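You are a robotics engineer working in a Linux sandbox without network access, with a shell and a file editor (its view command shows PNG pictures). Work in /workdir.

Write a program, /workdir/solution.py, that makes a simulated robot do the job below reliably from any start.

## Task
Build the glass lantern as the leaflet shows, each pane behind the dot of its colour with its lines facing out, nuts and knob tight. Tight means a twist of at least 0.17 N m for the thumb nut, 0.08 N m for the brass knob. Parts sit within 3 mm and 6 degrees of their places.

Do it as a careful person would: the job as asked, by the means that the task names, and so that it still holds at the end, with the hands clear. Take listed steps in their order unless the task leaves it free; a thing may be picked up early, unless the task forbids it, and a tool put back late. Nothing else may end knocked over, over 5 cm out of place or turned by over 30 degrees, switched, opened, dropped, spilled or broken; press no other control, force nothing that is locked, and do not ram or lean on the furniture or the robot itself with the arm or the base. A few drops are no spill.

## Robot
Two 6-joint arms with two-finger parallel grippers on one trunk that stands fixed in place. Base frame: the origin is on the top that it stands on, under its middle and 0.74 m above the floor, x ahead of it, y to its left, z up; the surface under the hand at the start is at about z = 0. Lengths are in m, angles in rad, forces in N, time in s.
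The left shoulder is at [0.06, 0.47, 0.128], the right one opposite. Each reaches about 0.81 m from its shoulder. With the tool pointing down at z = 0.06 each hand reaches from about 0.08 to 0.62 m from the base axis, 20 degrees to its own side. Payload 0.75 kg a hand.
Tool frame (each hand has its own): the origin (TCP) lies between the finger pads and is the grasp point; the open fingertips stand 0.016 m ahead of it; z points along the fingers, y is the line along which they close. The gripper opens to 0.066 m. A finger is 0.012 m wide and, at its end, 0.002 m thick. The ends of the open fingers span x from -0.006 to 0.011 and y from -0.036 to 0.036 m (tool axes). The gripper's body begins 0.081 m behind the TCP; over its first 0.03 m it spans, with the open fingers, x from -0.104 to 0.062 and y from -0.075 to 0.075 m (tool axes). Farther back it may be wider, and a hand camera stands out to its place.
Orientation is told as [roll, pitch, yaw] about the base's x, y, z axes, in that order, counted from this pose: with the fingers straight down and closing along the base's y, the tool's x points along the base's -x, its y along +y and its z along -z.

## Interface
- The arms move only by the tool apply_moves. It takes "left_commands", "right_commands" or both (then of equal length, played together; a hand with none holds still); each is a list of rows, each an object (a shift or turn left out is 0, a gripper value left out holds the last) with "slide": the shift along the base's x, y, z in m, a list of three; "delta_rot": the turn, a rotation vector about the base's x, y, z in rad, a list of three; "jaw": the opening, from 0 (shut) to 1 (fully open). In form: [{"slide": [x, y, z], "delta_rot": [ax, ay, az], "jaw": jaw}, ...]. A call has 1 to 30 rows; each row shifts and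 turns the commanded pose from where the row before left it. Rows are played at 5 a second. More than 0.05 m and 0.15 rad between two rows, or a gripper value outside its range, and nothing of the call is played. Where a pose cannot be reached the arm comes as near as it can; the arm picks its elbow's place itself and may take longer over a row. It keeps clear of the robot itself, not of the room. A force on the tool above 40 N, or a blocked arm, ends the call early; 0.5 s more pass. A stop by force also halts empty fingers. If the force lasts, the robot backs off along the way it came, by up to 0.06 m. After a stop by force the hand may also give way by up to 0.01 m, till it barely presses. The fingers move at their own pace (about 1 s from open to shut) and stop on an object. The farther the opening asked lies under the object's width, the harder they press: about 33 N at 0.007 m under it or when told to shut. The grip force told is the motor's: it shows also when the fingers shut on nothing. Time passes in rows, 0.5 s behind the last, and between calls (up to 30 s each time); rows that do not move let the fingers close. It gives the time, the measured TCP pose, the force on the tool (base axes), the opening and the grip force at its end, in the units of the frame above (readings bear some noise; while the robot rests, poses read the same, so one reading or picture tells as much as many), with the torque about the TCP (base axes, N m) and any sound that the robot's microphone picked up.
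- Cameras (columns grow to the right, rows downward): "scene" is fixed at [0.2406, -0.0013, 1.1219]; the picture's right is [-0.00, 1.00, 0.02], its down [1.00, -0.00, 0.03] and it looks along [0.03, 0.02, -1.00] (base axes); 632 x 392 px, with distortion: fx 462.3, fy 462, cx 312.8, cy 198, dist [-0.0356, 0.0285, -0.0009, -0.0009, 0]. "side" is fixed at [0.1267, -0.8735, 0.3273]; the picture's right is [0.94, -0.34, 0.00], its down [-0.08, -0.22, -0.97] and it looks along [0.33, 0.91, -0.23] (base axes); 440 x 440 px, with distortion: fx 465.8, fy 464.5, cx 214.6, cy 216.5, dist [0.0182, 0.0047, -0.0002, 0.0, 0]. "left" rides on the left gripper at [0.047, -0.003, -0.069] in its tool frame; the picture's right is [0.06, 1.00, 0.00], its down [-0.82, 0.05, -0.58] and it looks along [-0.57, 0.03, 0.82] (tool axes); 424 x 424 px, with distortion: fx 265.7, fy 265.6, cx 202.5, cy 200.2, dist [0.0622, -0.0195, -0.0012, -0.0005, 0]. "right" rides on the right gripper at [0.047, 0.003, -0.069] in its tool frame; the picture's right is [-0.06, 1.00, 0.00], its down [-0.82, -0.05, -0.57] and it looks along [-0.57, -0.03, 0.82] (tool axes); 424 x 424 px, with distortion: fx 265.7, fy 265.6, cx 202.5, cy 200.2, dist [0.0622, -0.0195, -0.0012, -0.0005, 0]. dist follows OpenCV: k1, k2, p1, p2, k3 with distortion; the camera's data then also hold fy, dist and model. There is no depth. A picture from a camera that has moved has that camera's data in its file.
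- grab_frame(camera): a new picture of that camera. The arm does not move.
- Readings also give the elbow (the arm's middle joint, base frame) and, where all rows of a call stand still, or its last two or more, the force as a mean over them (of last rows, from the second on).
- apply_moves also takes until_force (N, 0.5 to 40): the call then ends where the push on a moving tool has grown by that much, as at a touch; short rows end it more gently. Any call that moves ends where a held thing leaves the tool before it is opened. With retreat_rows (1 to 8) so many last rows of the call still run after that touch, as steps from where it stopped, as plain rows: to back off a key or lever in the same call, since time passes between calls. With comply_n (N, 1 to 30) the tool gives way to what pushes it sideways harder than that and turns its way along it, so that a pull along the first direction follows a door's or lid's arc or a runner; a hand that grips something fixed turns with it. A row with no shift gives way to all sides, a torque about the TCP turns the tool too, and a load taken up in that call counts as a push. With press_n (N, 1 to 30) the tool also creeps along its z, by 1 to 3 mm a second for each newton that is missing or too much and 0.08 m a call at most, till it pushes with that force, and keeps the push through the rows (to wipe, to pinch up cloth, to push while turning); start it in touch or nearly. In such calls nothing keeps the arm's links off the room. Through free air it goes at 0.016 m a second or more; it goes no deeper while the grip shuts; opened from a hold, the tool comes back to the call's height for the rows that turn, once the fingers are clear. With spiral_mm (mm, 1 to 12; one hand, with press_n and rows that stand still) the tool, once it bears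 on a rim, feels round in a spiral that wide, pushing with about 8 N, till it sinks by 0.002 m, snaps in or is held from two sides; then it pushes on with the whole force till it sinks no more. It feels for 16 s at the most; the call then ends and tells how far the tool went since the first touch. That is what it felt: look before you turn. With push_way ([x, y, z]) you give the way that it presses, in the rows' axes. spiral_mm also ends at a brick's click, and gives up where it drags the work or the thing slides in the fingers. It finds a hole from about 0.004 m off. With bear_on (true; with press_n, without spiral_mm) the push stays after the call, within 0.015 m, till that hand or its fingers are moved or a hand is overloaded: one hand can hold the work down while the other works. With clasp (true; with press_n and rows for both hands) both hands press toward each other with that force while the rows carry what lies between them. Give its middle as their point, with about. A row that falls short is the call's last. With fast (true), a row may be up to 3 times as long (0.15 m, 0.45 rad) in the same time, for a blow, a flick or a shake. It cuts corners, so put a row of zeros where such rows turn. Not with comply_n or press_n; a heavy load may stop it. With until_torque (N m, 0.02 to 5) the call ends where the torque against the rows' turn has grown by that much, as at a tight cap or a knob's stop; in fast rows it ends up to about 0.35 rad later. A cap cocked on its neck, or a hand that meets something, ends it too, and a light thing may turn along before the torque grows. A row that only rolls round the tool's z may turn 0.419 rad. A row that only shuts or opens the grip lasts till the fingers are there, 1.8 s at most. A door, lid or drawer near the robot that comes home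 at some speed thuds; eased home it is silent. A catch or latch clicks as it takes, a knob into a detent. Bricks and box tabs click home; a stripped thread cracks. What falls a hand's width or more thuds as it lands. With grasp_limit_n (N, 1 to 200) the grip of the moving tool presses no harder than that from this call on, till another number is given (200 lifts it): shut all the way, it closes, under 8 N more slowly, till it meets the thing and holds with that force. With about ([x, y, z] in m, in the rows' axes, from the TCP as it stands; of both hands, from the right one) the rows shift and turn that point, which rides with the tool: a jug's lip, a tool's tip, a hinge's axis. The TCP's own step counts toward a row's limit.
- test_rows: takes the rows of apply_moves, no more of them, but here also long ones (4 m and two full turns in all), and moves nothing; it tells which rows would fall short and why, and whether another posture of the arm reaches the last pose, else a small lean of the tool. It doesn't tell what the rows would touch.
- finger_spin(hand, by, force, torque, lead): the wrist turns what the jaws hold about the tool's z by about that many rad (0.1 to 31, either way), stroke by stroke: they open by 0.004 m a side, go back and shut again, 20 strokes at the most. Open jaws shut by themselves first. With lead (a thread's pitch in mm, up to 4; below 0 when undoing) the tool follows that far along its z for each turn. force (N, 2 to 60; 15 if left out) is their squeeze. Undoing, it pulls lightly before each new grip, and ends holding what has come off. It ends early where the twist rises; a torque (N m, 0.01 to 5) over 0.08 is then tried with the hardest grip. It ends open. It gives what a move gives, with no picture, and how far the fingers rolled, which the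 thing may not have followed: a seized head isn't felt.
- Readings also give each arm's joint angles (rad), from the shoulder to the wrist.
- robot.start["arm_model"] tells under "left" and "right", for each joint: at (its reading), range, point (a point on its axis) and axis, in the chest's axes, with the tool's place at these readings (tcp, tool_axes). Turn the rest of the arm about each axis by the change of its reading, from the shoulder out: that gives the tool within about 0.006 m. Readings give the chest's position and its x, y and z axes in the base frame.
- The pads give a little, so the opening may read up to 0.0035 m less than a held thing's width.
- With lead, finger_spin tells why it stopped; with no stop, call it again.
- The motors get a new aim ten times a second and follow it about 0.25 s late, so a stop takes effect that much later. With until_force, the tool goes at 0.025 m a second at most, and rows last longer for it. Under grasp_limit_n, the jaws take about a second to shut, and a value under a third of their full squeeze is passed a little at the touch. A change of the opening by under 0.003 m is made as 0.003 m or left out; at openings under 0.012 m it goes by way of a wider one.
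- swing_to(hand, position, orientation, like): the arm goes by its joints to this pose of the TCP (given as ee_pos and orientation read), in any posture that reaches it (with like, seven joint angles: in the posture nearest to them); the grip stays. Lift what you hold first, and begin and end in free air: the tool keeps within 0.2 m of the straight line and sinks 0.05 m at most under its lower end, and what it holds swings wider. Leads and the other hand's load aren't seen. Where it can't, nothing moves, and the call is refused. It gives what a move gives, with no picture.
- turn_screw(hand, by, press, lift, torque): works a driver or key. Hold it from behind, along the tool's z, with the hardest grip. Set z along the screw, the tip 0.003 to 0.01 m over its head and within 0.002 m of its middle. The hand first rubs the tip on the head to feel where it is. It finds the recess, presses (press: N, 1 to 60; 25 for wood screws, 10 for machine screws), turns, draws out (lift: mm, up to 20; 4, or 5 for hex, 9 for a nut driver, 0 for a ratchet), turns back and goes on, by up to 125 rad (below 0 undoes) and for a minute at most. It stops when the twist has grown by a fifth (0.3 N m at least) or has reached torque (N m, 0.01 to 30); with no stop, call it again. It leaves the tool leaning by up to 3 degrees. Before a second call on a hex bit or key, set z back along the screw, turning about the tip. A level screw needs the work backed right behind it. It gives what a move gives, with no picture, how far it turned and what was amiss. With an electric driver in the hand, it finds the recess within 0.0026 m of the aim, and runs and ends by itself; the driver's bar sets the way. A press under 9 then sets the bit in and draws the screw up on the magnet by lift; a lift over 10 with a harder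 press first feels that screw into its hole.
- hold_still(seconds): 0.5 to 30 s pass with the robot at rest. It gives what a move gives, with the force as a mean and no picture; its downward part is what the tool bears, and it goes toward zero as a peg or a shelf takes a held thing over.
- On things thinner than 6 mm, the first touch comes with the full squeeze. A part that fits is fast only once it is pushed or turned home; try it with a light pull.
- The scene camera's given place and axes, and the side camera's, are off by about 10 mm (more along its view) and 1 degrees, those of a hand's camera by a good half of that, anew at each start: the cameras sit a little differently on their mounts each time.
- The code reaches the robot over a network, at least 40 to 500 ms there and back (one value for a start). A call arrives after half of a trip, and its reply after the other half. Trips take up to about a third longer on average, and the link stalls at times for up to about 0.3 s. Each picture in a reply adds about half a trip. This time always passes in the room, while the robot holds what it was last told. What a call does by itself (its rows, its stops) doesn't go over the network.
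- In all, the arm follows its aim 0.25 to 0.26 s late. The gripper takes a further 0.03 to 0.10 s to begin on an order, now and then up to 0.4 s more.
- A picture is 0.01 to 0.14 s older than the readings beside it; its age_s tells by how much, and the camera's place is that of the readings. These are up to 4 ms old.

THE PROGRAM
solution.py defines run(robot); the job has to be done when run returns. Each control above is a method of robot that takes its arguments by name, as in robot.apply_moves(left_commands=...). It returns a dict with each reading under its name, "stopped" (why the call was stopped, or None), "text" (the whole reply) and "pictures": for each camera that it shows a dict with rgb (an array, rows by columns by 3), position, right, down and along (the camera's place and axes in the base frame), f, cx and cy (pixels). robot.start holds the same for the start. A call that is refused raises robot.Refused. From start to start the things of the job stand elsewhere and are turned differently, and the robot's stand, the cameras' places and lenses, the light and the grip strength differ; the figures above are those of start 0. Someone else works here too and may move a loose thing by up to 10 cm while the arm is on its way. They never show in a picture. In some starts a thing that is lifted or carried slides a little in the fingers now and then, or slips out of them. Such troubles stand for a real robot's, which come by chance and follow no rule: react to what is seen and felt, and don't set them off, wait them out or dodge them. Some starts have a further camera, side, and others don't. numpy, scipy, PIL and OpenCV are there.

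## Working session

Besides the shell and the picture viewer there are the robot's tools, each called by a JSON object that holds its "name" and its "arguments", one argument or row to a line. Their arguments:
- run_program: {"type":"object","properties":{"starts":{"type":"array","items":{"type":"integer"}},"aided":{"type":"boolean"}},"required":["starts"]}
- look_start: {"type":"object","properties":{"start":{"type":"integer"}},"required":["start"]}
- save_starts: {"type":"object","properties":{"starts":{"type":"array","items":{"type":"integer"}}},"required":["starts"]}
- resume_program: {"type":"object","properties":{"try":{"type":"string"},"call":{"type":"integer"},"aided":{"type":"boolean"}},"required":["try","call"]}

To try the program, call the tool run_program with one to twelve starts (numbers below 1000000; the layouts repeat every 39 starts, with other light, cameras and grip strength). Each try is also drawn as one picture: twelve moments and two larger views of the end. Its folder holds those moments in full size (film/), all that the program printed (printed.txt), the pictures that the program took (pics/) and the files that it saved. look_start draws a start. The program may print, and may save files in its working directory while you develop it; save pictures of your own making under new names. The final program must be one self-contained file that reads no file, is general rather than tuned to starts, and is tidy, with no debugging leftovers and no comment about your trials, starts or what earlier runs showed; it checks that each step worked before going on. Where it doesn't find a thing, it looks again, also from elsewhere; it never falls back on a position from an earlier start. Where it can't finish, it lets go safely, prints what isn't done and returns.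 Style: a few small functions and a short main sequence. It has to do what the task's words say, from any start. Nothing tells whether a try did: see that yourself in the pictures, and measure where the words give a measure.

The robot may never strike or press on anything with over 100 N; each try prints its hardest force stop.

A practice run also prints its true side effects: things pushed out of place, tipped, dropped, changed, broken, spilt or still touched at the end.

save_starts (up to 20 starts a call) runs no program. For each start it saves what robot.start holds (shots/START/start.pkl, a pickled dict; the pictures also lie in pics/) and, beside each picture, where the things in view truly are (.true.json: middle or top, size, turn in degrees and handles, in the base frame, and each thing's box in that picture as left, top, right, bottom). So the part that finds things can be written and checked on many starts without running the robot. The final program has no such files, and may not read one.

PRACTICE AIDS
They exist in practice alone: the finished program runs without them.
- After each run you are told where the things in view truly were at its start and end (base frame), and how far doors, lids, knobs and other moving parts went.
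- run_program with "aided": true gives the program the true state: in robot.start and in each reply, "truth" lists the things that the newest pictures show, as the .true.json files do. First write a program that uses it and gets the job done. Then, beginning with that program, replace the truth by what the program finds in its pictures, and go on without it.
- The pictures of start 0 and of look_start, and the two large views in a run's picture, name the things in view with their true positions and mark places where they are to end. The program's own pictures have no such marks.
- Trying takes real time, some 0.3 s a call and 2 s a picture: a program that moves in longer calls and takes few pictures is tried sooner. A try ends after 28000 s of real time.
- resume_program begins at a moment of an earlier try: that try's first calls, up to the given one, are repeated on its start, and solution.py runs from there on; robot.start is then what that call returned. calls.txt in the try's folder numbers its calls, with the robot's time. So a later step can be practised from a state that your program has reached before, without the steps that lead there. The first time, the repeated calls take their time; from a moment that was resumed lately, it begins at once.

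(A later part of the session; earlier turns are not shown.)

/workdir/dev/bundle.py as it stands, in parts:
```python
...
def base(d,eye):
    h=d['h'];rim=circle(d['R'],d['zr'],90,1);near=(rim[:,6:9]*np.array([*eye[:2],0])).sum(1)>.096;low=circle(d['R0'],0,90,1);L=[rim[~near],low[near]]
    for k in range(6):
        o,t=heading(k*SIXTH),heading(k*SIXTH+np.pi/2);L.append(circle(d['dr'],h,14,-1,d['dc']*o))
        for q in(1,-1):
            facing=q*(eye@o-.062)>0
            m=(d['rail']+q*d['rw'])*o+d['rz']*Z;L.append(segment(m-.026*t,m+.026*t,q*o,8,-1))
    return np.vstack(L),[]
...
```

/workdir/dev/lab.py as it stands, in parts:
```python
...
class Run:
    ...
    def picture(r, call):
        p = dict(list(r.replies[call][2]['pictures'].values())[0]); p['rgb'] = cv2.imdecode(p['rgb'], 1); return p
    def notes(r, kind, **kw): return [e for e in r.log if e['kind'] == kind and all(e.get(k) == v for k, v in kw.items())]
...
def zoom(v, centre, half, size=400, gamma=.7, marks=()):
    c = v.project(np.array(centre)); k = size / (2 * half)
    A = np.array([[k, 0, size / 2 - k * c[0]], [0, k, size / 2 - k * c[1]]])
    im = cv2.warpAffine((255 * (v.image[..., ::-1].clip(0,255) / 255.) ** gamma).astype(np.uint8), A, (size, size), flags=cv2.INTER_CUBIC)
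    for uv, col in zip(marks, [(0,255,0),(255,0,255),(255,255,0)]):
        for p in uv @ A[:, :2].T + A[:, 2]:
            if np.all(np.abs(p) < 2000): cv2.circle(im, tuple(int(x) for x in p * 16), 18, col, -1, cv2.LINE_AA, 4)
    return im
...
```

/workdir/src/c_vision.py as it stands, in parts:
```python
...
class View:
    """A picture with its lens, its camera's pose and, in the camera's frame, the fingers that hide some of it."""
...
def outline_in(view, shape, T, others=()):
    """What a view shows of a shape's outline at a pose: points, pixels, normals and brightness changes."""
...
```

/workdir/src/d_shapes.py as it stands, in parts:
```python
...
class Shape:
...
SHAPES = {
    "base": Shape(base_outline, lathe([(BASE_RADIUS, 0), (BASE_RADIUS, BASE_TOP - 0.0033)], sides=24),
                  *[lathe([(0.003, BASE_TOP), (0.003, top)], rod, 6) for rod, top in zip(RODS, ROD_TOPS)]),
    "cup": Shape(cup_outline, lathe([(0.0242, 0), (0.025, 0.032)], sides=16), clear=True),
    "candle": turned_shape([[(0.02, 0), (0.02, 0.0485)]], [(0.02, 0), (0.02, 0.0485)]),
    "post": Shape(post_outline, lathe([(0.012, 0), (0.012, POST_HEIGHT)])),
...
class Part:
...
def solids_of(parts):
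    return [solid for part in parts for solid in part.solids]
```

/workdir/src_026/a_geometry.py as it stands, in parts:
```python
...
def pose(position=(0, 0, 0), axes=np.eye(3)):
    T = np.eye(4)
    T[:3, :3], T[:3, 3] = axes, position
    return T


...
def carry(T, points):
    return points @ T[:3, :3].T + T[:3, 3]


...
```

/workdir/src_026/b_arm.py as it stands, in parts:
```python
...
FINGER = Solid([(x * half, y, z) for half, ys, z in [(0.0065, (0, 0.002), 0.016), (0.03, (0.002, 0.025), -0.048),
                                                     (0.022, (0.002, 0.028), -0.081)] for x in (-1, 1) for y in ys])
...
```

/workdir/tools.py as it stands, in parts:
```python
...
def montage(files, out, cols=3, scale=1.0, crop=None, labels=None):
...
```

{"name": "run_program", "arguments": {
  "starts": [56,66,75,48]
}}

```text
start 56: the program ran to its end; ended at 1011 s after 612 calls; force stops 0; side effects: none; picture: runs/027_start56/film.png
truly, at the start (base frame, m): slate lantern base middle [0.22, 0.024, 0.072], turned 94.0 degrees; grooved post middle [0.234, 0.322, 0.067], turned 4.0 degrees; grooved post middle [0.239, 0.258, 0.067], turned 4.0 degrees; grooved post middle [0.244, 0.193, 0.067], turned 4.0 degrees; grooved post middle [0.294, 0.327, 0.067], turned 4.0 degrees; grooved post middle [0.299, 0.262, 0.067], turned 4.0 degrees; grooved post middle [0.304, 0.197, 0.067], turned 4.0 degrees; red pane middle [0.319, -0.28, 0.062], turned -178.0 degrees; orange pane middle [0.313, -0.16, 0.062], turned -178.0 degrees; yellow pane middle [0.322, -0.36, 0.062], turned -178.0 degrees; green pane middle [0.315, -0.2, 0.062], turned -178.0 degrees; blue pane middle [0.32, -0.32, 0.062], turned -178.0 degrees; purple pane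 middle [0.317, -0.24, 0.062], turned -178.0 degrees; glass candle cup middle [0.427, -0.031, 0.016], turned -135.0 degrees; votive candle middle [0.135, -0.341, 0.025], turned -17.0 degrees; top ring middle [0.477, 0.429, 0.02], turned -96.0 degrees
truly, at the end (base frame, m): slate lantern base middle [0.217, -0.031, 0.072], turned 80.0 degrees; grooved post middle [0.285, -0.005, 0.073], turned 24.0 degrees; grooved post middle [0.162, 0.015, 0.073], turned 140.0 degrees; grooved post middle [0.205, -0.102, 0.073], turned -98.0 degrees; grooved post middle [0.229, 0.04, 0.073], turned 81.0 degrees; grooved post middle [0.15, -0.056, 0.073], turned -160.0 degrees; grooved post middle [0.272, -0.078, 0.073], turned -42.0 degrees; red pane middle [0.152, -0.239, 0.05], turned 80.0 degrees; orange pane middle [0.313, -0.16, 0.062], turned -178.0 degrees; yellow pane middle [0.322, -0.36, 0.062], turned -178.0 degrees; green pane middle [0.315, -0.2, 0.062], turned -178.0 degrees; blue pane middle [0.32, -0.32, 0.062], turned -178.0 degrees; purple pane middle [0.317, -0.24, 0.062], turned -178.0 degrees; glass candle cup middle [0.218, -0.031, 0.036], turned -158.0 degrees; votive candle middle [0.218, -0.032, 0.05], turned -11.0 degrees; top ring middle [0.477, 0.429, 0.02], turned -96.0 degrees
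 8.5]
  591 M insert 0.69/97 L 0.85/1018 off 0.4 0.5 92.8 -0.0 tilt 0.1 -0.2 | part 0.0 -0.2 0.0 | base 0.0 -0.0 -0.0 -0.0 | cam -0.2 0.0 0.1
  594 M insert 0.70/90 L 0.85/955 off -0.9 0.3 73.1 -0.1 tilt 0.2 -0.2 | part 0.2 0.1 -0.2 | base -0.1 -0.1 -0.1 -0.1 | cam -0.1 -0.1 -0.1
  597 M insert 0.90/30 L 0.82/655 off -2.1 -0.2 1.7 -0.2 tilt 0.6 0.2 | part -0.8 0.7 0.6 | base 0.1 -0.3 0.0 -0.1 | cam -0.1 -0.6 0.1
  600 M insert 0.89/34 L 0.79/646 off -1.9 -0.3 2.1 0.3 tilt 0.5 -0.0 | part -0.8 -0.4 0.6 | base -0.0 0.1 0.3 -0.0 | cam 0.1 -0.2 0.4
  603 M insert 0.84/34 L 0.83/646 off -2.0 -0.6 2.2 -0.1 tilt 0.2 0.3 | part -1.3 -0.7 0.5 | base 0.3 0.2 0.3 0.2 | cam 0.3 0.6 0.1
Trouble: the red pane sticks
Not done: red pane, orange pane, yellow pane, green pane, blue pane, purple pane, top ring, thumb nut 1, thumb nut 2, thumb nut 3, cap, knob
  606 fit held/set_down pane 0.49 n[54] 2.2 -1.2 -7.3 -1.4 0.2 -0.1
  611 fit standing/set_down pane 0.73 n[74] 0.8 -0.2 0.5 0.0 0.0 -0.6
612 END

start 66: the program ran to its end; ended at 1972 s after 1445 calls; force stops 1, the hardest at 44 N; side effects: none; picture: runs/027_start66/film.png
truly, at the start (base frame, m): slate lantern base middle [0.281, 0.059, 0.072], turned -51.0 degrees; grooved post middle [0.245, 0.397, 0.067], turned -4.0 degrees; grooved post middle [0.24, 0.332, 0.067], turned -4.0 degrees; grooved post middle [0.235, 0.268, 0.067], turned -4.0 degrees; grooved post middle [0.305, 0.393, 0.067], turned -4.0 degrees; grooved post middle [0.3, 0.328, 0.067], turned -4.0 degrees; grooved post middle [0.295, 0.263, 0.067], turned -4.0 degrees; red pane middle [0.19, -0.241, 0.062], turned -179.0 degrees; orange pane middle [0.188, -0.121, 0.062], turned -179.0 degrees; yellow pane middle [0.192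, -0.321, 0.062], turned -179.0 degrees; green pane middle [0.188, -0.161, 0.062], turned -179.0 degrees; blue pane middle [0.191, -0.281, 0.062], turned -179.0 degrees; purple pane middle [0.189, -0.201, 0.062], turned -179.0 degrees; glass candle cup middle [0.519, -0.246, 0.016], turned 67.0 degrees; votive candle middle [0.327, -0.184, 0.025], turned 123.0 degrees; top ring middle [0.46, 0.448, 0.02], turned -86.0 degrees
truly, at the end (base frame, m): slate lantern base middle [0.176, 0.02, 0.072], turned -28.0 degrees; grooved post middle [0.237, 0.058, 0.073], turned 28.0 degrees; grooved post middle [0.178, -0.052, 0.073], turned -88.0 degrees; grooved post middle [0.239, -0.014, 0.073], turned -31.0 degrees; grooved post middle [0.112, 0.053, 0.073], turned 153.0 degrees; grooved post middle [0.115, -0.018, 0.073], turned -148.0 degrees; grooved post middle [0.172, 0.092, 0.078], turned 119.0 degrees; red pane middle [0.19, -0.241, 0.062], turned -179.0 degrees; orange pane middle [0.187, -0.121, 0.062], turned -179.0 degrees; yellow pane middle [0.238, 0.022, 0.075], turned 93.0 degrees; green pane middle [0.368, -0.051, 0.003], turned 151.0 degrees; blue pane middle [0.191, -0.281, 0.062], turned -179.0 degrees; purple pane middle [0.189, -0.201, 0.062], turned -179.0 degrees; glass candle cup middle [0.176, 0.02, 0.036], turned 83.0 degrees; votive candle middle [0.176, 0.021, 0.05], turned 154.0 degrees; top ring middle [0.46, 0.448, 0.02], turned -86.0 degrees
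2/1075 off 0.0 -0.1 105.2 -0.2 tilt 1.7 -0.4 | part -0.1 0.1 0.0 | base -0.0 0.1 -0.1 -0.0 | cam -0.1 0.1 -0.1
  1361 M line_up 0.90/87 L 0.73/1069 off 0.5 -1.5 104.1 0.1 tilt 1.5 -0.4 | part -0.1 -0.0 0.1 | base -0.0 0.1 -0.1 0.0 | cam -0.0 0.1 -0.3
  1361 LINED probe [ 1.4 -1.4] off [ 0.45 -1.51  2.67] turn 0.1 tilt [ 1.5 -0.4] [ -8.6 -24.4 -10.3]
  1364 M insert 0.83/87 L 0.72/1050 off 0.1 -0.6 102.1 -0.1 tilt 2.5 -0.7 | part -0.0 -0.3 -0.1 | base -0.1 0.1 0.3 -0.1 | cam 0.0 0.1 0.3
Trouble: the green pane does not go in
Not done: green pane, blue pane, purple pane, red pane, orange pane, top ring, thumb nut 1, thumb nut 2, thumb nut 3, cap, knob
  1367 fit held/set_down pane 0.83 n[37] -0.0 -0.4 -0.1 -0.3 -0.0 0.0
  1372 fit standing/set_down pane 0.30 n[81] 2.4 0.9 -0.2 0.0 -0.0 1.0
Trouble: the pane did not stay where it was set down
1372 RECOVER
1443 STOCK {'pane': -1} 9s ring(470,442,15) cap(198,-420,1) nut(198,393,13) nut(193,333,14) nut(187,274,14) knob(409,-279,0)
1445 END

start 75: the program ran to its end; ended at 2862 s after 1524 calls; force stops 0; side effects: none; picture: runs/027_start75/film.png
truly, at the start (base frame, m): slate lantern base middle [0.3, 0.05, 0.072], turned -90.0 degrees; grooved post middle [0.251, 0.42, 0.067], turned -7.0 degrees; grooved post middle [0.243, 0.356, 0.067], turned -7.0 degrees; grooved post middle [0.235, 0.291, 0.067], turned -7.0 degrees; grooved post middle [0.311, 0.413, 0.067], turned -7.0 degrees; grooved post middle [0.303, 0.349, 0.067], turned -7.0 degrees; grooved post middle [0.295, 0.284, 0.067], turned -7.0 degrees; red pane middle [0.166, -0.233, 0.062], turned 158.0 degrees; orange pane middle [0.212, -0.122, 0.062], turned 158.0 degrees; yellow pane middle [0.136, -0.307, 0.062], turned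 158.0 degrees; green pane middle [0.197, -0.159, 0.062], turned 158.0 degrees; blue pane middle [0.151, -0.27, 0.062], turned 158.0 degrees; purple pane middle [0.182, -0.196, 0.062], turned 158.0 degrees; glass candle cup middle [0.412, -0.31, 0.016], turned -90.0 degrees; votive candle middle [0.402, -0.107, 0.025], turned -44.0 degrees; top ring middle [0.568, 0.36, 0.02], turned -70.0 degrees
truly, at the end (base frame, m): slate lantern base middle [0.173, 0.014, 0.072], turned -112.0 degrees; grooved post middle [0.129, 0.07, 0.073], turned 128.0 degrees; grooved post middle [0.217, -0.044, 0.073], turned -51.0 degrees; grooved post middle [0.245, 0.024, 0.073], turned 8.0 degrees; grooved post middle [0.102, 0.004, 0.073], turned -171.0 degrees; grooved post middle [0.147, -0.053, 0.073], turned -113.0 degrees; grooved post middle [0.2, 0.08, 0.073], turned 70.0 degrees; red pane middle [0.116, 0.036, 0.075], turned -112.0 degrees; orange pane middle [0.124, -0.024, 0.075], turned -52.0 degrees; green pane middle [0.231, -0.01, 0.075], turned 67.0 degrees; blue pane middle [0.222, 0.052, 0.075], turned 128.0 degrees; purple pane middle [0.164, 0.075, 0.075], turned -172.0 degrees; glass candle cup middle [0.174, 0.014, 0.036], turned -53.0 degrees; votive candle middle [0.173, 0.014, 0.05], turned 9.0 degrees; top ring middle [0.173, 0.014, 0.13], turned -172.0 degrees; copper cowl middle [0.503, -0.326, 0.023], turned -52.0 degrees
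0.4
  1435 M close_in 0.41/95 L 0.77/318 off -0.2 0.3 14.5 0.0 tilt 0.0 -0.0 | part -0.0 -0.4 0.4 | base -0.3 -0.2 0.1 -0.1 | cam -0.2 -0.1 0.2
  1436 grip nut opening 0.0000 off -1.2 -0.9 -1.0 h 14.5
Trouble: the fingers missed the nut
1436 RECOVER
1509 STOCK {'nut': -1} 6s cap(503,-326,2) nut(198,434,14) knob(357,-207,0)
1509 ---- thumb nut 1
  1513 WATCH right d 0.252 dip 0.29 skew 1.00 along -0.44 lean 0.77 (3.3s)
  1515 M fasten 0.49/130 L 0.83/376 off -0.2 -0.0 12.7 0.0 tilt -0.0 -0.0 | part 0.5 0.3 -1.9 | base 0.3 0.1 -0.1 -0.1 | cam 0.3 -2.2 -0.6
  1518 M close_in 0.39/95 L 0.82/364 off -0.2 -0.4 12.2 0.0 tilt -0.0 -0.0 | part 0.0 0.2 -0.2 | base -0.0 -0.1 0.3 0.0 | cam -0.1 -0.2 0.4
  1521 M close_in 0.49/89 L 0.82/360 off -0.4 -0.3 12.1 0.0 tilt -0.0 -0.0 | part 0.6 0.4 -0.0 | base 0.2 -0.1 0.1 -0.1 | cam 0.3 -0.0 0.1
  1522 grip nut opening 0.0000 off -0.2 2.4 2.1 h 12.1
Trouble: the fingers missed the nut
Not done: thumb nut 1, thumb nut 2, thumb nut 3, cap, knob
1524 END

start 48: the program ran to its end; ended at 1733 s after 1073 calls; force stops 0; side effects: none; picture: runs/027_start48/film.png
truly, at the start (base frame, m): slate lantern base middle [0.376, 0.042, 0.072], turned -110.0 degrees; grooved post middle [0.276, 0.39, 0.067], turned -2.0 degrees; grooved post middle [0.274, 0.325, 0.067], turned -2.0 degrees; grooved post middle [0.272, 0.26, 0.067], turned -2.0 degrees; grooved post middle [0.336, 0.388, 0.067], turned -2.0 degrees; grooved post middle [0.334, 0.323, 0.067], turned -2.0 degrees; grooved post middle [0.332, 0.258, 0.067], turned -2.0 degrees; red pane middle [0.259, -0.266, 0.062], turned -146.0 degrees; orange pane middle [0.192, -0.167, 0.062], turned -146.0 degrees; yellow pane middle [0.304, -0.332, 0.062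], turned -146.0 degrees; green pane middle [0.214, -0.2, 0.062], turned -146.0 degrees; blue pane middle [0.281, -0.299, 0.062], turned -146.0 degrees; purple pane middle [0.237, -0.233, 0.062], turned -146.0 degrees; glass candle cup middle [0.58, -0.225, 0.016], turned 72.0 degrees; votive candle middle [0.185, 0.017, 0.025], turned -47.0 degrees; top ring middle [0.554, 0.394, 0.02], turned -100.0 degrees
truly, at the end (base frame, m): slate lantern base middle [0.176, -0.018, 0.072], turned -97.0 degrees; grooved post middle [0.184, 0.053, 0.073], turned 87.0 degrees; grooved post middle [0.109, -0.047, 0.073], turned -157.0 degrees; grooved post middle [0.167, -0.09, 0.073], turned -97.0 degrees; grooved post middle [0.118, 0.025, 0.073], turned 142.0 degrees; grooved post middle [0.233, -0.062, 0.073], turned -37.0 degrees; grooved post middle [0.242, 0.01, 0.078], turned -2.0 degrees; red pane middle [0.259, -0.266, 0.062], turned -146.0 degrees; orange pane middle [0.192, -0.167, 0.062], turned -146.0 degrees; yellow pane middle [0.304, -0.332, 0.062], turned -146.0 degrees; green pane middle [0.214, -0.2, 0.062], turned -146.0 degrees; blue pane middle [0.446, -0.442, 0.003], turned 142.0 degrees; purple pane middle [0.237, -0.233, 0.062], turned -146.0 degrees; glass candle cup middle [0.176, -0.018, 0.036], turned 50.0 degrees; votive candle middle [0.176, -0.018, 0.05], turned 7.0 degrees; top ring middle [0.554, 0.394, 0.02], turned -100.0 degrees
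1015 off -1.7 2.0 100.0 -0.2 tilt 1.1 -0.1 | part -0.3 0.5 0.2 | base -0.3 0.3 0.2 -0.0 | cam -0.5 0.3 0.3
  989 M line_up 0.92/84 L 0.81/1039 off 0.9 -1.4 105.2 -0.4 tilt 0.0 -0.0 | part -0.1 -0.3 -0.0 | base 0.1 0.1 0.1 -0.0 | cam 0.2 -0.0 -0.1
  989 LINED probe [ 1.4 -1.4] off [ 0.91 -1.38  3.77] turn -0.4 tilt [ 0. -0.] [10.1 26.4  7.8]
  992 M insert 0.90/84 L 0.81/1007 off 0.5 0.2 103.2 -0.0 tilt 1.4 -0.7 | part 0.2 0.1 -0.1 | base 0.3 -0.2 0.1 -0.0 | cam 0.2 -0.2 0.1
Trouble: the blue pane does not go in
Not done: blue pane, purple pane, red pane, orange pane, yellow pane, green pane, top ring, thumb nut 1, thumb nut 2, thumb nut 3, cap, knob
  995 fit held/set_down pane 0.97 n[37] 1.2 -1.0 -0.3 -0.6 -0.8 -0.0
  1000 fit standing/set_down pane 0.08 n[52] -0.9 -1.2 0.0 0.0 -0.0 -0.1
Trouble: the pane did not stay where it was set down
1000 RECOVER
1071 STOCK {'pane': -1} 9s ring(554,393,17) cap(461,-137,1) nut(253,196,0) nut(212,377,15) nut(218,328,14) knob(404,-280,0)
1073 END
```

```bash
cd /workdir; cat > tmp/p.sh <<'E'
p () { awk -v a=$2 -v b=$3 '{n=$1; gsub(/[\[\]]/,"",n); if (n+0>=a && n+0<=b || $1=="Trouble:" && last>=a && last<=b) print; if (n+0>0) last=n+0}' runs/${R:-027}_start$1/printed.txt | sed 's/(the readings.*//; s/; the commanded.*//; s/ \+/ /g; s/ -0\.0\b/ 0/g; s/ 0\.0\b/ 0/g; s/ fit / /; s/ | base.*//' | cut -c1-${W:-130}; }
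o () { grep -E "^[0-9]+ (RESULT|RECOVER|END)|Trouble|STOP|LEAVE|Not done" runs/${R:-027}_start$1/printed.txt | sed 's/; the commanded.*//; s/ \+/ /g; s/ deg, share//; s/RESULT //' | cut -c1-110 | tr '\n' ';'; echo; }
E
. tmp/p.sh; for s in 56 66 75 48; do echo == $s; o $s; done; grep -h LINES runs/027*/printed.txt | awk '{printf "%s ", $3; if (NR%2==0) printf "| "}'
```

```text
== 56
240 cup [0.1 1.3 0.1] 0.0 0.79;270 candle [ 0.1 -0.7 0.7] 0.0 0.86;300 post 1 [ 0.6 0.2 -0.3] 0.2 0.85;336 post 2 [-0.5 -0.2 -0.1] -0.0 0.88;366 post 3 [-0.1 -0.8 -0.2] -0.5 0.86;402 post 4 [ 0.3 0. -0.3] 0.3 0.87;432 post 5 [-0. 0.2 0.2] 0.8 0.91;468 post 6 [ 0.6 -0.2 -0.5] 1.1 0.85;Trouble: the red pane sticks;507 RECOVER;Trouble: the red pane sticks;538 RECOVER;Trouble: the red pane sticks;572 RECOVER;Trouble: the red pane sticks;Not done: red pane, orange pane, yellow pane, green pane, blue pane, purple pane, top ring, thumb nut 1, thumb;612 END ;
== 66
257 cup [-0.1 -0.2 -0.3] 0.0 0.76;290 candle [ 0.8 0.6 -0. ] 0.0 0.83;329 post 1 [-0.2 0.1 -0.7] -0.5 0.92;360 post 2 [-0.4 -0.2 -0.3] 0.4 0.91;397 post 3 [ 0.1 0.4 -0.5] -0.3 0.81;430 post 4 [ 0.2 0.4 -0.5] 0.4 0.82;463 post 5 [ 0.4 0.7 -0.2] -0.2 0.91;499 post 6 [ 0.2 -0.1 -0.4] -0.2 0.90;Trouble: the yellow pane sticks;534 RECOVER; [557] STOP apply_moves stopped in row 14 (right hand): the force on the tool passed its limit at 44 N (the re;Trouble: stopped in row 14 (right hand): the force on the tool passed its limit at 44 N (the readings are from;557 RECOVER;583 yellow pane [-0. 0.3 -0.2] -1.3 0.88;Trouble: the green pane sticks;635 RECOVER;Trouble: the green pane does not go in;933 RECOVER;Trouble: the green pane does not go in;1141 RECOVER;Trouble: the green pane does not go in;Not done: green pane, blue pane, purple pane, red pane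, orange pane, top ring, thumb nut 1, thumb nut 2, thumb;Trouble: the pane did not stay where it was set down;1372 RECOVER;1445 END ;
== 75
283 cup [ 0.5 0.4 -0.2] 0.0 0.71;313 candle [0.1 0.2 0.7] 0.0 0.76;346 post 1 [-0. -0.5 -1. ] -1.0 0.76;379 post 2 [-0.4 0.3 -1. ] -2.8 0.74;411 post 3 [-0.6 -0.2 -0.2] 2.0 0.76;451 post 4 [-0.2 0.6 -0. ] -1.3 0.77;483 post 5 [ 0.5 0. -0.6] 0.1 0.78;518 post 6 [ 0.4 -0.4 -0.4] 2.1 0.71;Trouble: the blue pane sticks;560 RECOVER;Trouble: the blue pane sticks;609 RECOVER;Trouble: the blue pane sticks;652 RECOVER;681 blue pane [-0. 0.5 1.5] -0.7 0.80;Trouble: the purple pane sticks;729 RECOVER;761 purple pane [ 0. -0.7 -0.1] -0.2 0.62;801 red pane [ 0. -0.4 0.4] -1.3 0.77;842 orange pane [-0. -0.4 -0.3] -0.2 0.53;Trouble: the yellow pane sticks;898 RECOVER;930 yellow pane [ 0. 0.1 -0. ] 0.8 0.62;Trouble: the green pane sticks;975 RECOVER;Trouble: the green pane sticks;1015 RECOVER;1041 green pane [-0. -0.3 -0.2] -0.7 0.92;1068 top ring [ 0.8 -0.1 -0.3] 0.0 0.85; [1122] STOP apply_moves stopped in row 3 (left hand): the held thing left the tool;Trouble: stopped in row 3 (left hand): the held thing left the tool;1122 RECOVER; [1259] STOP apply_moves stopped in row 27 (left hand): the torque grew by the amount asked;Trouble: the fingers missed the nut;1353 RECOVER;Trouble: the fingers missed the nut;1436 RECOVER;Trouble: the fingers missed the nut;Not done: thumb nut 1, thumb nut 2, thumb nut 3, cap, knob;1524 END ;
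== 48
292 cup [ 0.1 0.1 -0.3] 0.0 0.77;328 candle [-0.2 -0. 0.1] 0.0 0.92;367 post 1 [ 0.4 -0. -0.5] 0.0 0.85;401 post 2 [ 0.2 -0.4 -0.2] -1.0 0.84;434 post 3 [-0.5 -0. -0.2] 0.3 0.86;468 post 4 [-0.8 -0.2 -0.2] -0.4 0.96;504 post 5 [ 0.3 1.4 -0.2] -0.5 0.90;538 post 6 [ 0.4 -0.2 -0.1] 0.9 0.82;Trouble: the blue pane sticks;581 RECOVER;Trouble: the blue pane sticks;609 RECOVER;Trouble: the blue pane does not go in;802 RECOVER;Trouble: the blue pane does not go in;Not done: blue pane, purple pane, red pane, orange pane, yellow pane, green pane, top ring, thumb nut 1, thumb;Trouble: the pane did not stay where it was set down;1000 RECOVER;1073 END ;
0.106 0.654 | 0.117 0.740 | 0.010 0.418 | 0.073 0.586 | 0.622 0.059 | 0.606 0.101 | 0.843 0.038 | 0.279 0.074 | 0.298 0.018 | 0.325 0.037 | 
```

```bash
cd /workdir; . tmp/p.sh; n=$(grep -m1 -- "---- red pane" runs/027_start56/printed.txt | cut -d' ' -f1); p 56 $n $((n+62))
```

```text
 468 M leave 0.85/197 L 0.89/689 off 0.6 -0.2 -0.5 1.1 tilt 0 0 | part -1.0 0.4 -0.3
468 RESULT post 6 [ 0.6 -0.2 -0.5] 1.1 deg, share 0.85
468 ---- red pane
 472 _lines/fetch pane 1.00 n[50] 0.1 1.8 -1.4 0 0 0
 472 LINES 0.117 facing -87
 475 _lines/fetch pane 1.00 n[50] 0.2 -1.4 -1.1 0 0 0
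 475 LINES 0.740 facing 93
 475 plan pane red right cost 0.53 lean 0.00 q5 -2.56 -> -0.32 (0.1s)
 478 standing/take pane 0.80 n[96] 0.2 0.1 -0.8 0 0 -0.1
 480 standing/close_in pane 0.75 n[96] -0.5 0.2 0 0 0 0.2
 482 standing/close_in pane 0.66 n[96] 0.2 0.1 0.6 0 0 -0.2
 483 grip pane opening 0.0051 off -0.3 -0.5 1.4 
 485 held/take pane 0.78 n[53] 0.3 -0.3 0.7 0 0.2 -0.1
 487 WATCH left d 0.225 dip 0.31 skew 0.50 along 0.49 lean 0.77 (2.5s)
 489 M hover 0.80/116 L 0.87/1233 off 0.8 0.6 133.7 -0.2 tilt -0.1 0.2 | part 0.2 0 -0.3
 492 M line_up 0.76/117 L 0.85/1125 off 0.3 0.4 105.0 0.1 tilt 0.2 -0.2 | part 0.2 0.2 -0.1
 492 LINED probe [0. 0.] off [0.35 0.41 3.64] turn 0.1 tilt [ 0.2 -0.2] [13.2 23.5 6.6]
 495 M insert 0.72/102 L 0.86/1063 off 0.2 0.2 92.0 0.1 tilt 0.1 -0.1 | part -0.1 0.1 0.2
 498 M insert 0.78/95 L 0.85/1011 off 0.2 0 73.0 0 tilt -0.1 0.2 | part 0.1 0.1 -0.7
 501 M insert 0.87/29 L 0.85/687 off -0.8 -0.1 1.4 0 tilt 0.5 -0.1 | part -0.5 0.4 1.6
 504 M insert 0.89/28 L 0.86/684 off -0.2 -0.3 1.5 -0.1 tilt 0.1 0 | part -0.5 -0.8 0.2
 507 M insert 0.85/41 L 0.85/661 off -0.1 -0.6 2.0 0.1 tilt 0.1 0.1 | part -1.2 -0.9 0.8
Trouble: the red pane sticks
507 RECOVER
512 ---- red pane
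 515 WATCH left d 0.225 dip 0.30 skew 0.50 along 0.49 lean 0.77 (2.4s)
 517 M hover 0.81/118 L 0.88/1191 off 1.1 1.7 132.4 0.1 tilt -0.6 -0.5 | part 1.5 -0.7 -1.5
 520 M line_up 0.72/117 L 0.88/1088 off -0.1 1.1 104.7 0.3 tilt -0.1 -0.4 | part 0.2 0.1 0.2
 523 M line_up 0.74/117 L 0.89/1089 off 0.5 -0.2 104.6 0 tilt 0.2 0.2 | part 0 0 0.1
 523 LINED probe [0. 0.] off [ 0.47 -0.19 3.23] turn 0 tilt [0.2 0.2] [ 9.6 18.6 4.3]
 526 M insert 0.75/102 L 0.89/1040 off 0 0 92.6 -0.1 tilt 0.6 0.1 | part 0.3 0.5 -0.3
 529 M insert 0.65/94 L 0.88/1009 off -1.1 0.2 73.3 0 tilt 0 -0.1 | part 0.2 0 -0.9
```

```bash
cd /workdir; cat >> dev/lab.py <<'E'
def pair(r,m):
    V=[]
    for e,P,B in zip(m['views'],m['poses'],m['blinds']):
        v=View(r.picture(e['call'])); v.pose=P; v.blinds=[]
        for pl in B: b=copy.copy(FINGER); b.planes=pl; v.blinds.append(b)
        V.append(v)
    return V
def partsof(m,key='after'):
    P=[]
    for k,T,st in m[key]:
        p=Part(k,T); p.seated=st
        if k=='base': p.shape=Shape(rods_outline,*SHAPES['base'].solids)
        P.append(p)
    return P
def showmatch(r,M,size=450,cols=4,half=(.07,.09),which=(0,1),marks=True,out='tmp/m1.png',dz=0):
    ims=[];labs=[]
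    for m in M:
        P=partsof(m); part=P[m['index']]; c=carry(m['seat'],(m['entry']+dz)*Z)
        for i,v in enumerate(pair(r,m)):
            if i not in which: continue
            U=[outline_in(v,p.shape,p.pose,solids_of(q for q in P if q is not p))[1] for p in [part]+[p for p in P if p.seated and p is not part and p.kind in('base','post','ring','cap')]]
            ims.append(zoom(v,c,min(212,half[i]*265/norm(v.pose[:3,3]-c)),size,marks=[U[0],np.vstack(U[1:])] if marks else [])); labs.append('%d %s %s'%(m['call'],m['tag'],m['name']))
    montage(ims,out,cols,labels=labs)
E
cat > tmp/a.py <<'E'
from dev.lab import *
r=Run('027_start56')
showmatch(r,[m for m in r.notes('match') if m['call'] in (492,507)],size=700,cols=2,dz=-.02)
E
./py tmp/a.py
```

```text
(no output)
```

View /workdir/tmp/m1.png

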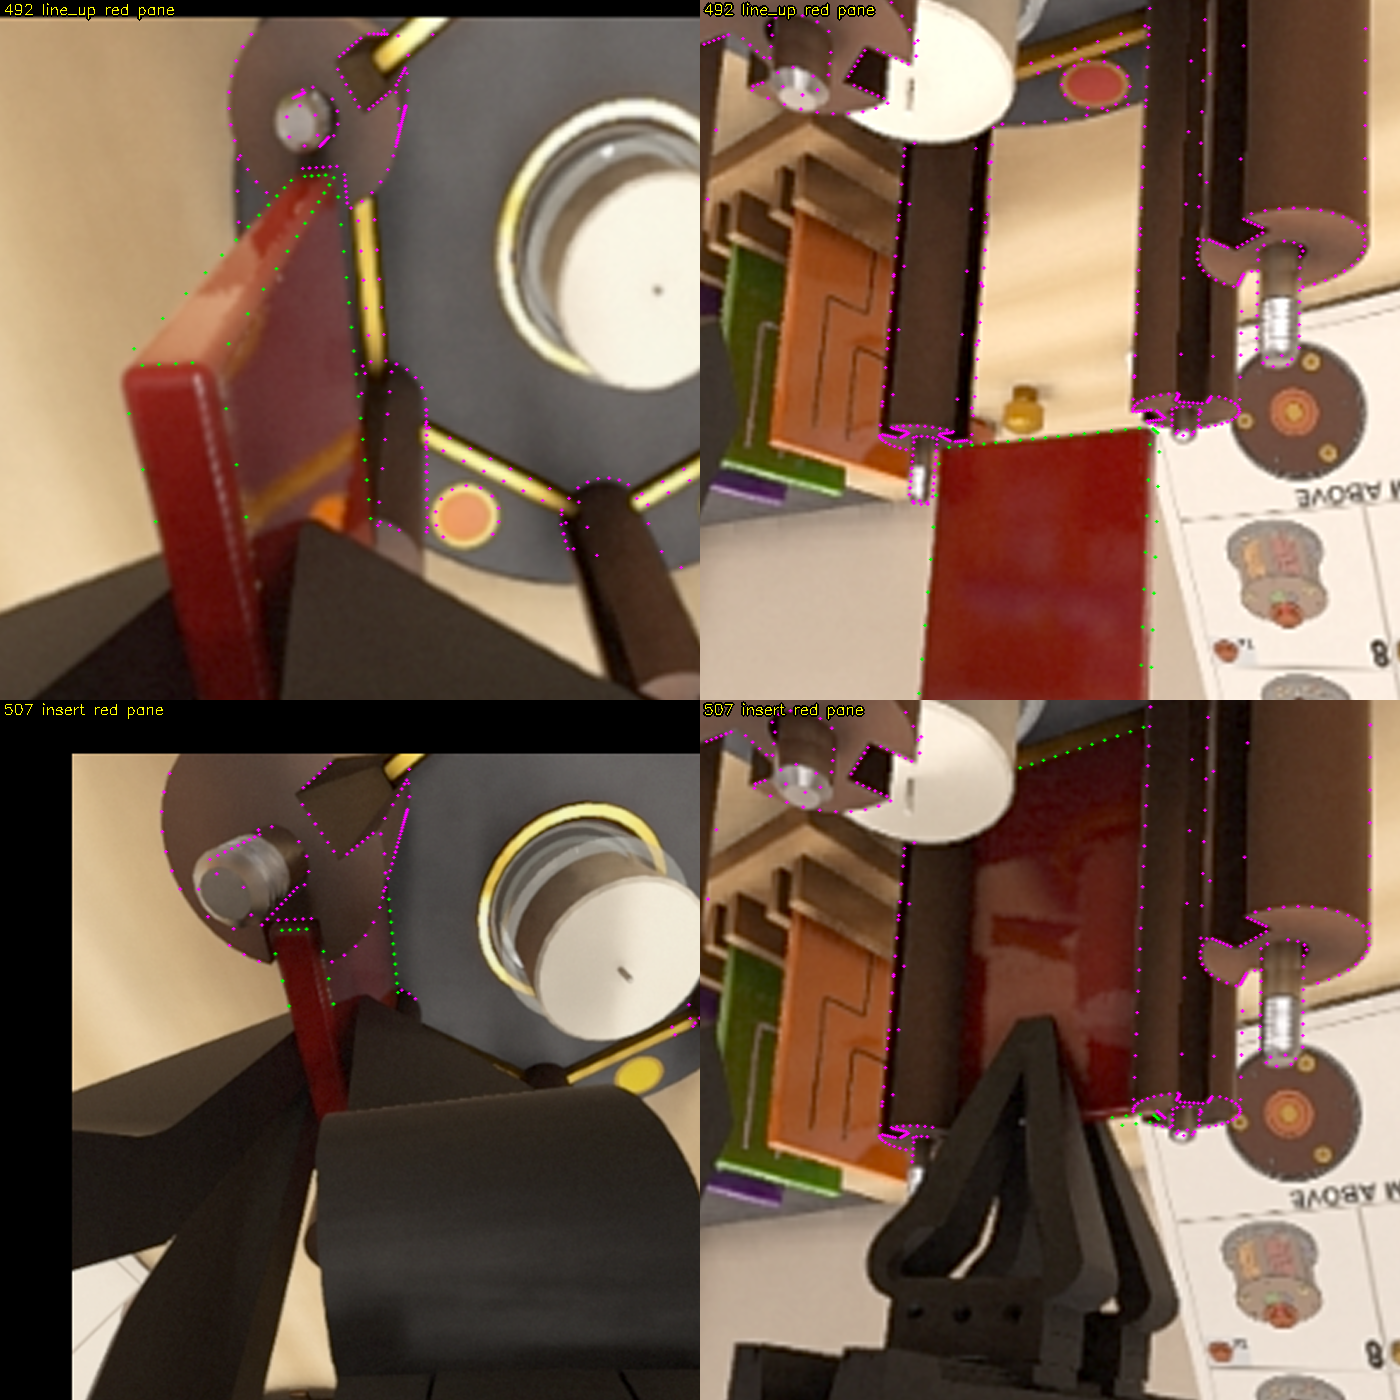

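```bash
cd /workdir; . tmp/p.sh; p 66 516 560 | grep -v WATCH; echo; p 75 1068 1150
```

```text
 519 M hover 0.83/104 L 0.83/986 off -0.7 0.3 135.4 -0.7 tilt 0.8 -0.3 | part 0.1 -0.3 1.6
 522 M line_up 0.81/106 L 0.83/884 off 2.0 -1.2 103.7 0.1 tilt -0.5 0.2 | part -0.2 -0.4 0
 525 M line_up 0.80/117 L 0.83/905 off -0.1 0.3 104.1 0 tilt 0 0.2 | part -0.1 0.7 0
 525 LINED probe [0. 0.] off [-0.06 0.31 2.69] turn 0 tilt [0. 0.2] [10.6 26.3 8.3]
 528 M insert 0.80/99 L 0.84/855 off 1.4 0 91.5 0 tilt -0.2 0.2 | part 0 -0.5 0.1
 531 M insert 0.83/85 L 0.82/781 off 0.3 -0.5 73.3 0.1 tilt 0.2 0.3 | part -0.2 0.2 0.7
 534 M insert 0.38/8 L 0.78/550 off -0.1 0 1.4 -0.2 tilt 0.2 0.1 | part -0.2 -0.3 -0.7
 534 held/insert pane 0.52 n[7, 19] -0.2 -14.6 6.2 -8.3 0.2 0.1
 534 M insert 0.57/25 L 0.77/553 off 14.5 -0.6 7.6 -0.1 tilt -8.1 0.3 | part -0.1 0 0
Trouble: the yellow pane sticks
534 RECOVER
539 ---- yellow pane
 544 M hover 0.54/120 L 0.81/1117 off -7.7 -0.8 128.4 -0.6 tilt 3.6 -0.2 | part 0.5 9.9 -4.5
 547 M line_up 0.66/119 L 0.82/948 off -2.3 -1.2 104.3 0.4 tilt 1.7 0.1 | part -0.1 2.8 -1.5
 550 M line_up 0.68/122 L 0.81/931 off 0.3 -0.3 103.9 -0.1 tilt 0.6 0 | part -0.1 -0.1 0.3
 550 LINED probe [0. 0.] off [ 0.33 -0.26 2.55] turn -0.1 tilt [ 0.6 -0. ] [ 9.2 23.6 7.8]
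 553 M insert 0.70/104 L 0.82/924 off 0.8 -0.4 98.0 -0.3 tilt 1.1 -0.2 | part 0 0.1 0
 556 M insert 0.68/105 L 0.80/913 off 0.2 0.8 97.4 0.1 tilt 2.2 -1.0 | part 0 0.1 0
 [557] STOP apply_moves stopped in row 14 (right hand): the force on the tool passed its limit at 44 N 
Trouble: stopped in row 14 (right hand): the force on the tool passed its limit at 44 N 
557 RECOVER

 1068 M leave 0.85/385 L 0.69/127 off 0.8 -0.1 -0.3 0 tilt 0 0 | part 0.4 -1.0 -1.0
1068 RESULT top ring [ 0.8 -0.1 -0.3] 0 deg, share 0.85
1068 ---- thumb nut 1
 1068 plan nut left cost 0.50 lean 0.00 q5 0.74 -> -0.04 (0.1s)
 1068 plan nut left cost 0.92 lean 0.00 q5 0.01 -> -0.04 (0.0s)
 1068 plan nut left cost 0.48 lean 0.00 q5 0.11 -> -0.04 (0.1s)
 1071 standing/take nut 0.82 n[65] -1.0 0.4 -2.9 0 0 0
 1073 standing/close_in nut 0.69 n[64] -0.1 -0.1 0.2 0 0 0
 1075 standing/close_in nut 0.63 n[65] -0.1 0.2 0.5 0 0 0
 1076 grip nut opening 0.0238 off 0.6 -0.8 1.5 
 1078 held/take nut 0.65 n[36] 0.4 -0.3 -0.7 0.2 0.2 0
 1080 WATCH right d 0.251 dip 0.30 skew 1.00 along -0.42 lean 0.76 (4.5s)
 1082 M hover 0.74/53 L 0.84/367 off -2.2 2.3 32.9 0 tilt -1.3 0.3 | part -0.2 -0.7 0.9
 1085 M line_up 0.74/54 L 0.81/344 off 0.4 -0.4 11.0 0 tilt 0.6 -0.1 | part 0.2 -0.4 0.7
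 1085 LINED probe [0. 0.] off [ 0.44 -0.39 2.03] turn 0 tilt [ 0.6 -0.1] [ 0.9 -2.6 4.4]
 1088 M start_thread 0.65/52 L 0.83/321 off 1.5 0.2 5.4 0 tilt 0.1 0 | part -0.2 0.6 1.6
 1089 roll 3.60 did 3.59 moved [ 0.9 1.8 -0.9] torque 0.04 [-0.2 -0.8 5.1] 0.0224
 1092 M is_caught 0.88/42 L 0.78/341 off 1.7 0.2 5.5 0 tilt 0.4 -2.7 | part -0.4 0 0.8
 1095 M is_caught 0.83/41 L 0.79/348 off 1.6 -0.2 5.9 0 tilt 0.8 -2.6 | part -0.3 -0.2 -0.5
 1098 M is_caught 0.88/46 L 0.77/359 off 0.7 -0.5 7.1 0 tilt 0.5 -2.9 | part 0 0 -1.7
 1098 CAUGHT False [ 0.7 -0.5 7.1]
 1099 roll -3.60 did -3.59 moved [-1.7 -0.8 -0.8] torque -0.11 [ 0.9 -9.2 0.3] 0.0224
 1102 M line_up 0.68/51 L 0.85/341 off 1.6 0.3 7.1 0 tilt 1.6 0.4 | part -0.6 -0.8 -0.2
 1105 M line_up 0.77/52 L 0.83/340 off 1.2 0.1 6.6 0 tilt -0.5 0.3 | part 0.1 -0.4 -0.5
 1108 M line_up 0.72/51 L 0.84/341 off 1.5 0.2 7.1 0 tilt 1.2 0.1 | part -0.1 0.1 0.2
 1111 M line_up 0.71/52 L 0.85/342 off 1.6 0.1 7.0 0 tilt 0.9 0.4 | part -0.1 0.1 -0.5
 1114 M line_up 0.69/59 L 0.84/343 off 1.1 0.3 7.2 0 tilt 0.2 0.2 | part 0.2 -0.4 -2.8
 1114 LINED probe [0. 0.] off [ 1.1 0.26 -1.83] turn 0 tilt [0.2 0.2] [-0.1 1.9 2.6]
 1117 M start_thread 0.72/60 L 0.84/345 off 1.0 0.1 6.5 0 tilt -1.1 0.4 | part 0.3 0.6 0.2
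 1118 roll 3.60 did 3.58 moved [ 1.4 2. -0.3] torque 0.08 [-0.5 10.6 -3.9] 0.0224
 1121 M is_caught 0.74/61 L 0.80/369 off 2.3 0 6.0 0 tilt 1.7 -7.1 | part -0.6 -0.6 -1.2
 [1122] STOP apply_moves stopped in row 3 (left hand): the held thing left the tool
Trouble: stopped in row 3 (left hand): the held thing left the tool
1122 RECOVER
```

```bash
cd /workdir; cat > tmp/a.py <<'E'
from dev.lab import *
r=Run('027_start75')
showmatch(r,[m for m in r.notes('match') if m['call'] in (1085,1088,1092,1098,1114,1121)],size=400,cols=4,half=(.03,.03),dz=0)
E
./py tmp/a.py
```

```text
(no output)
```

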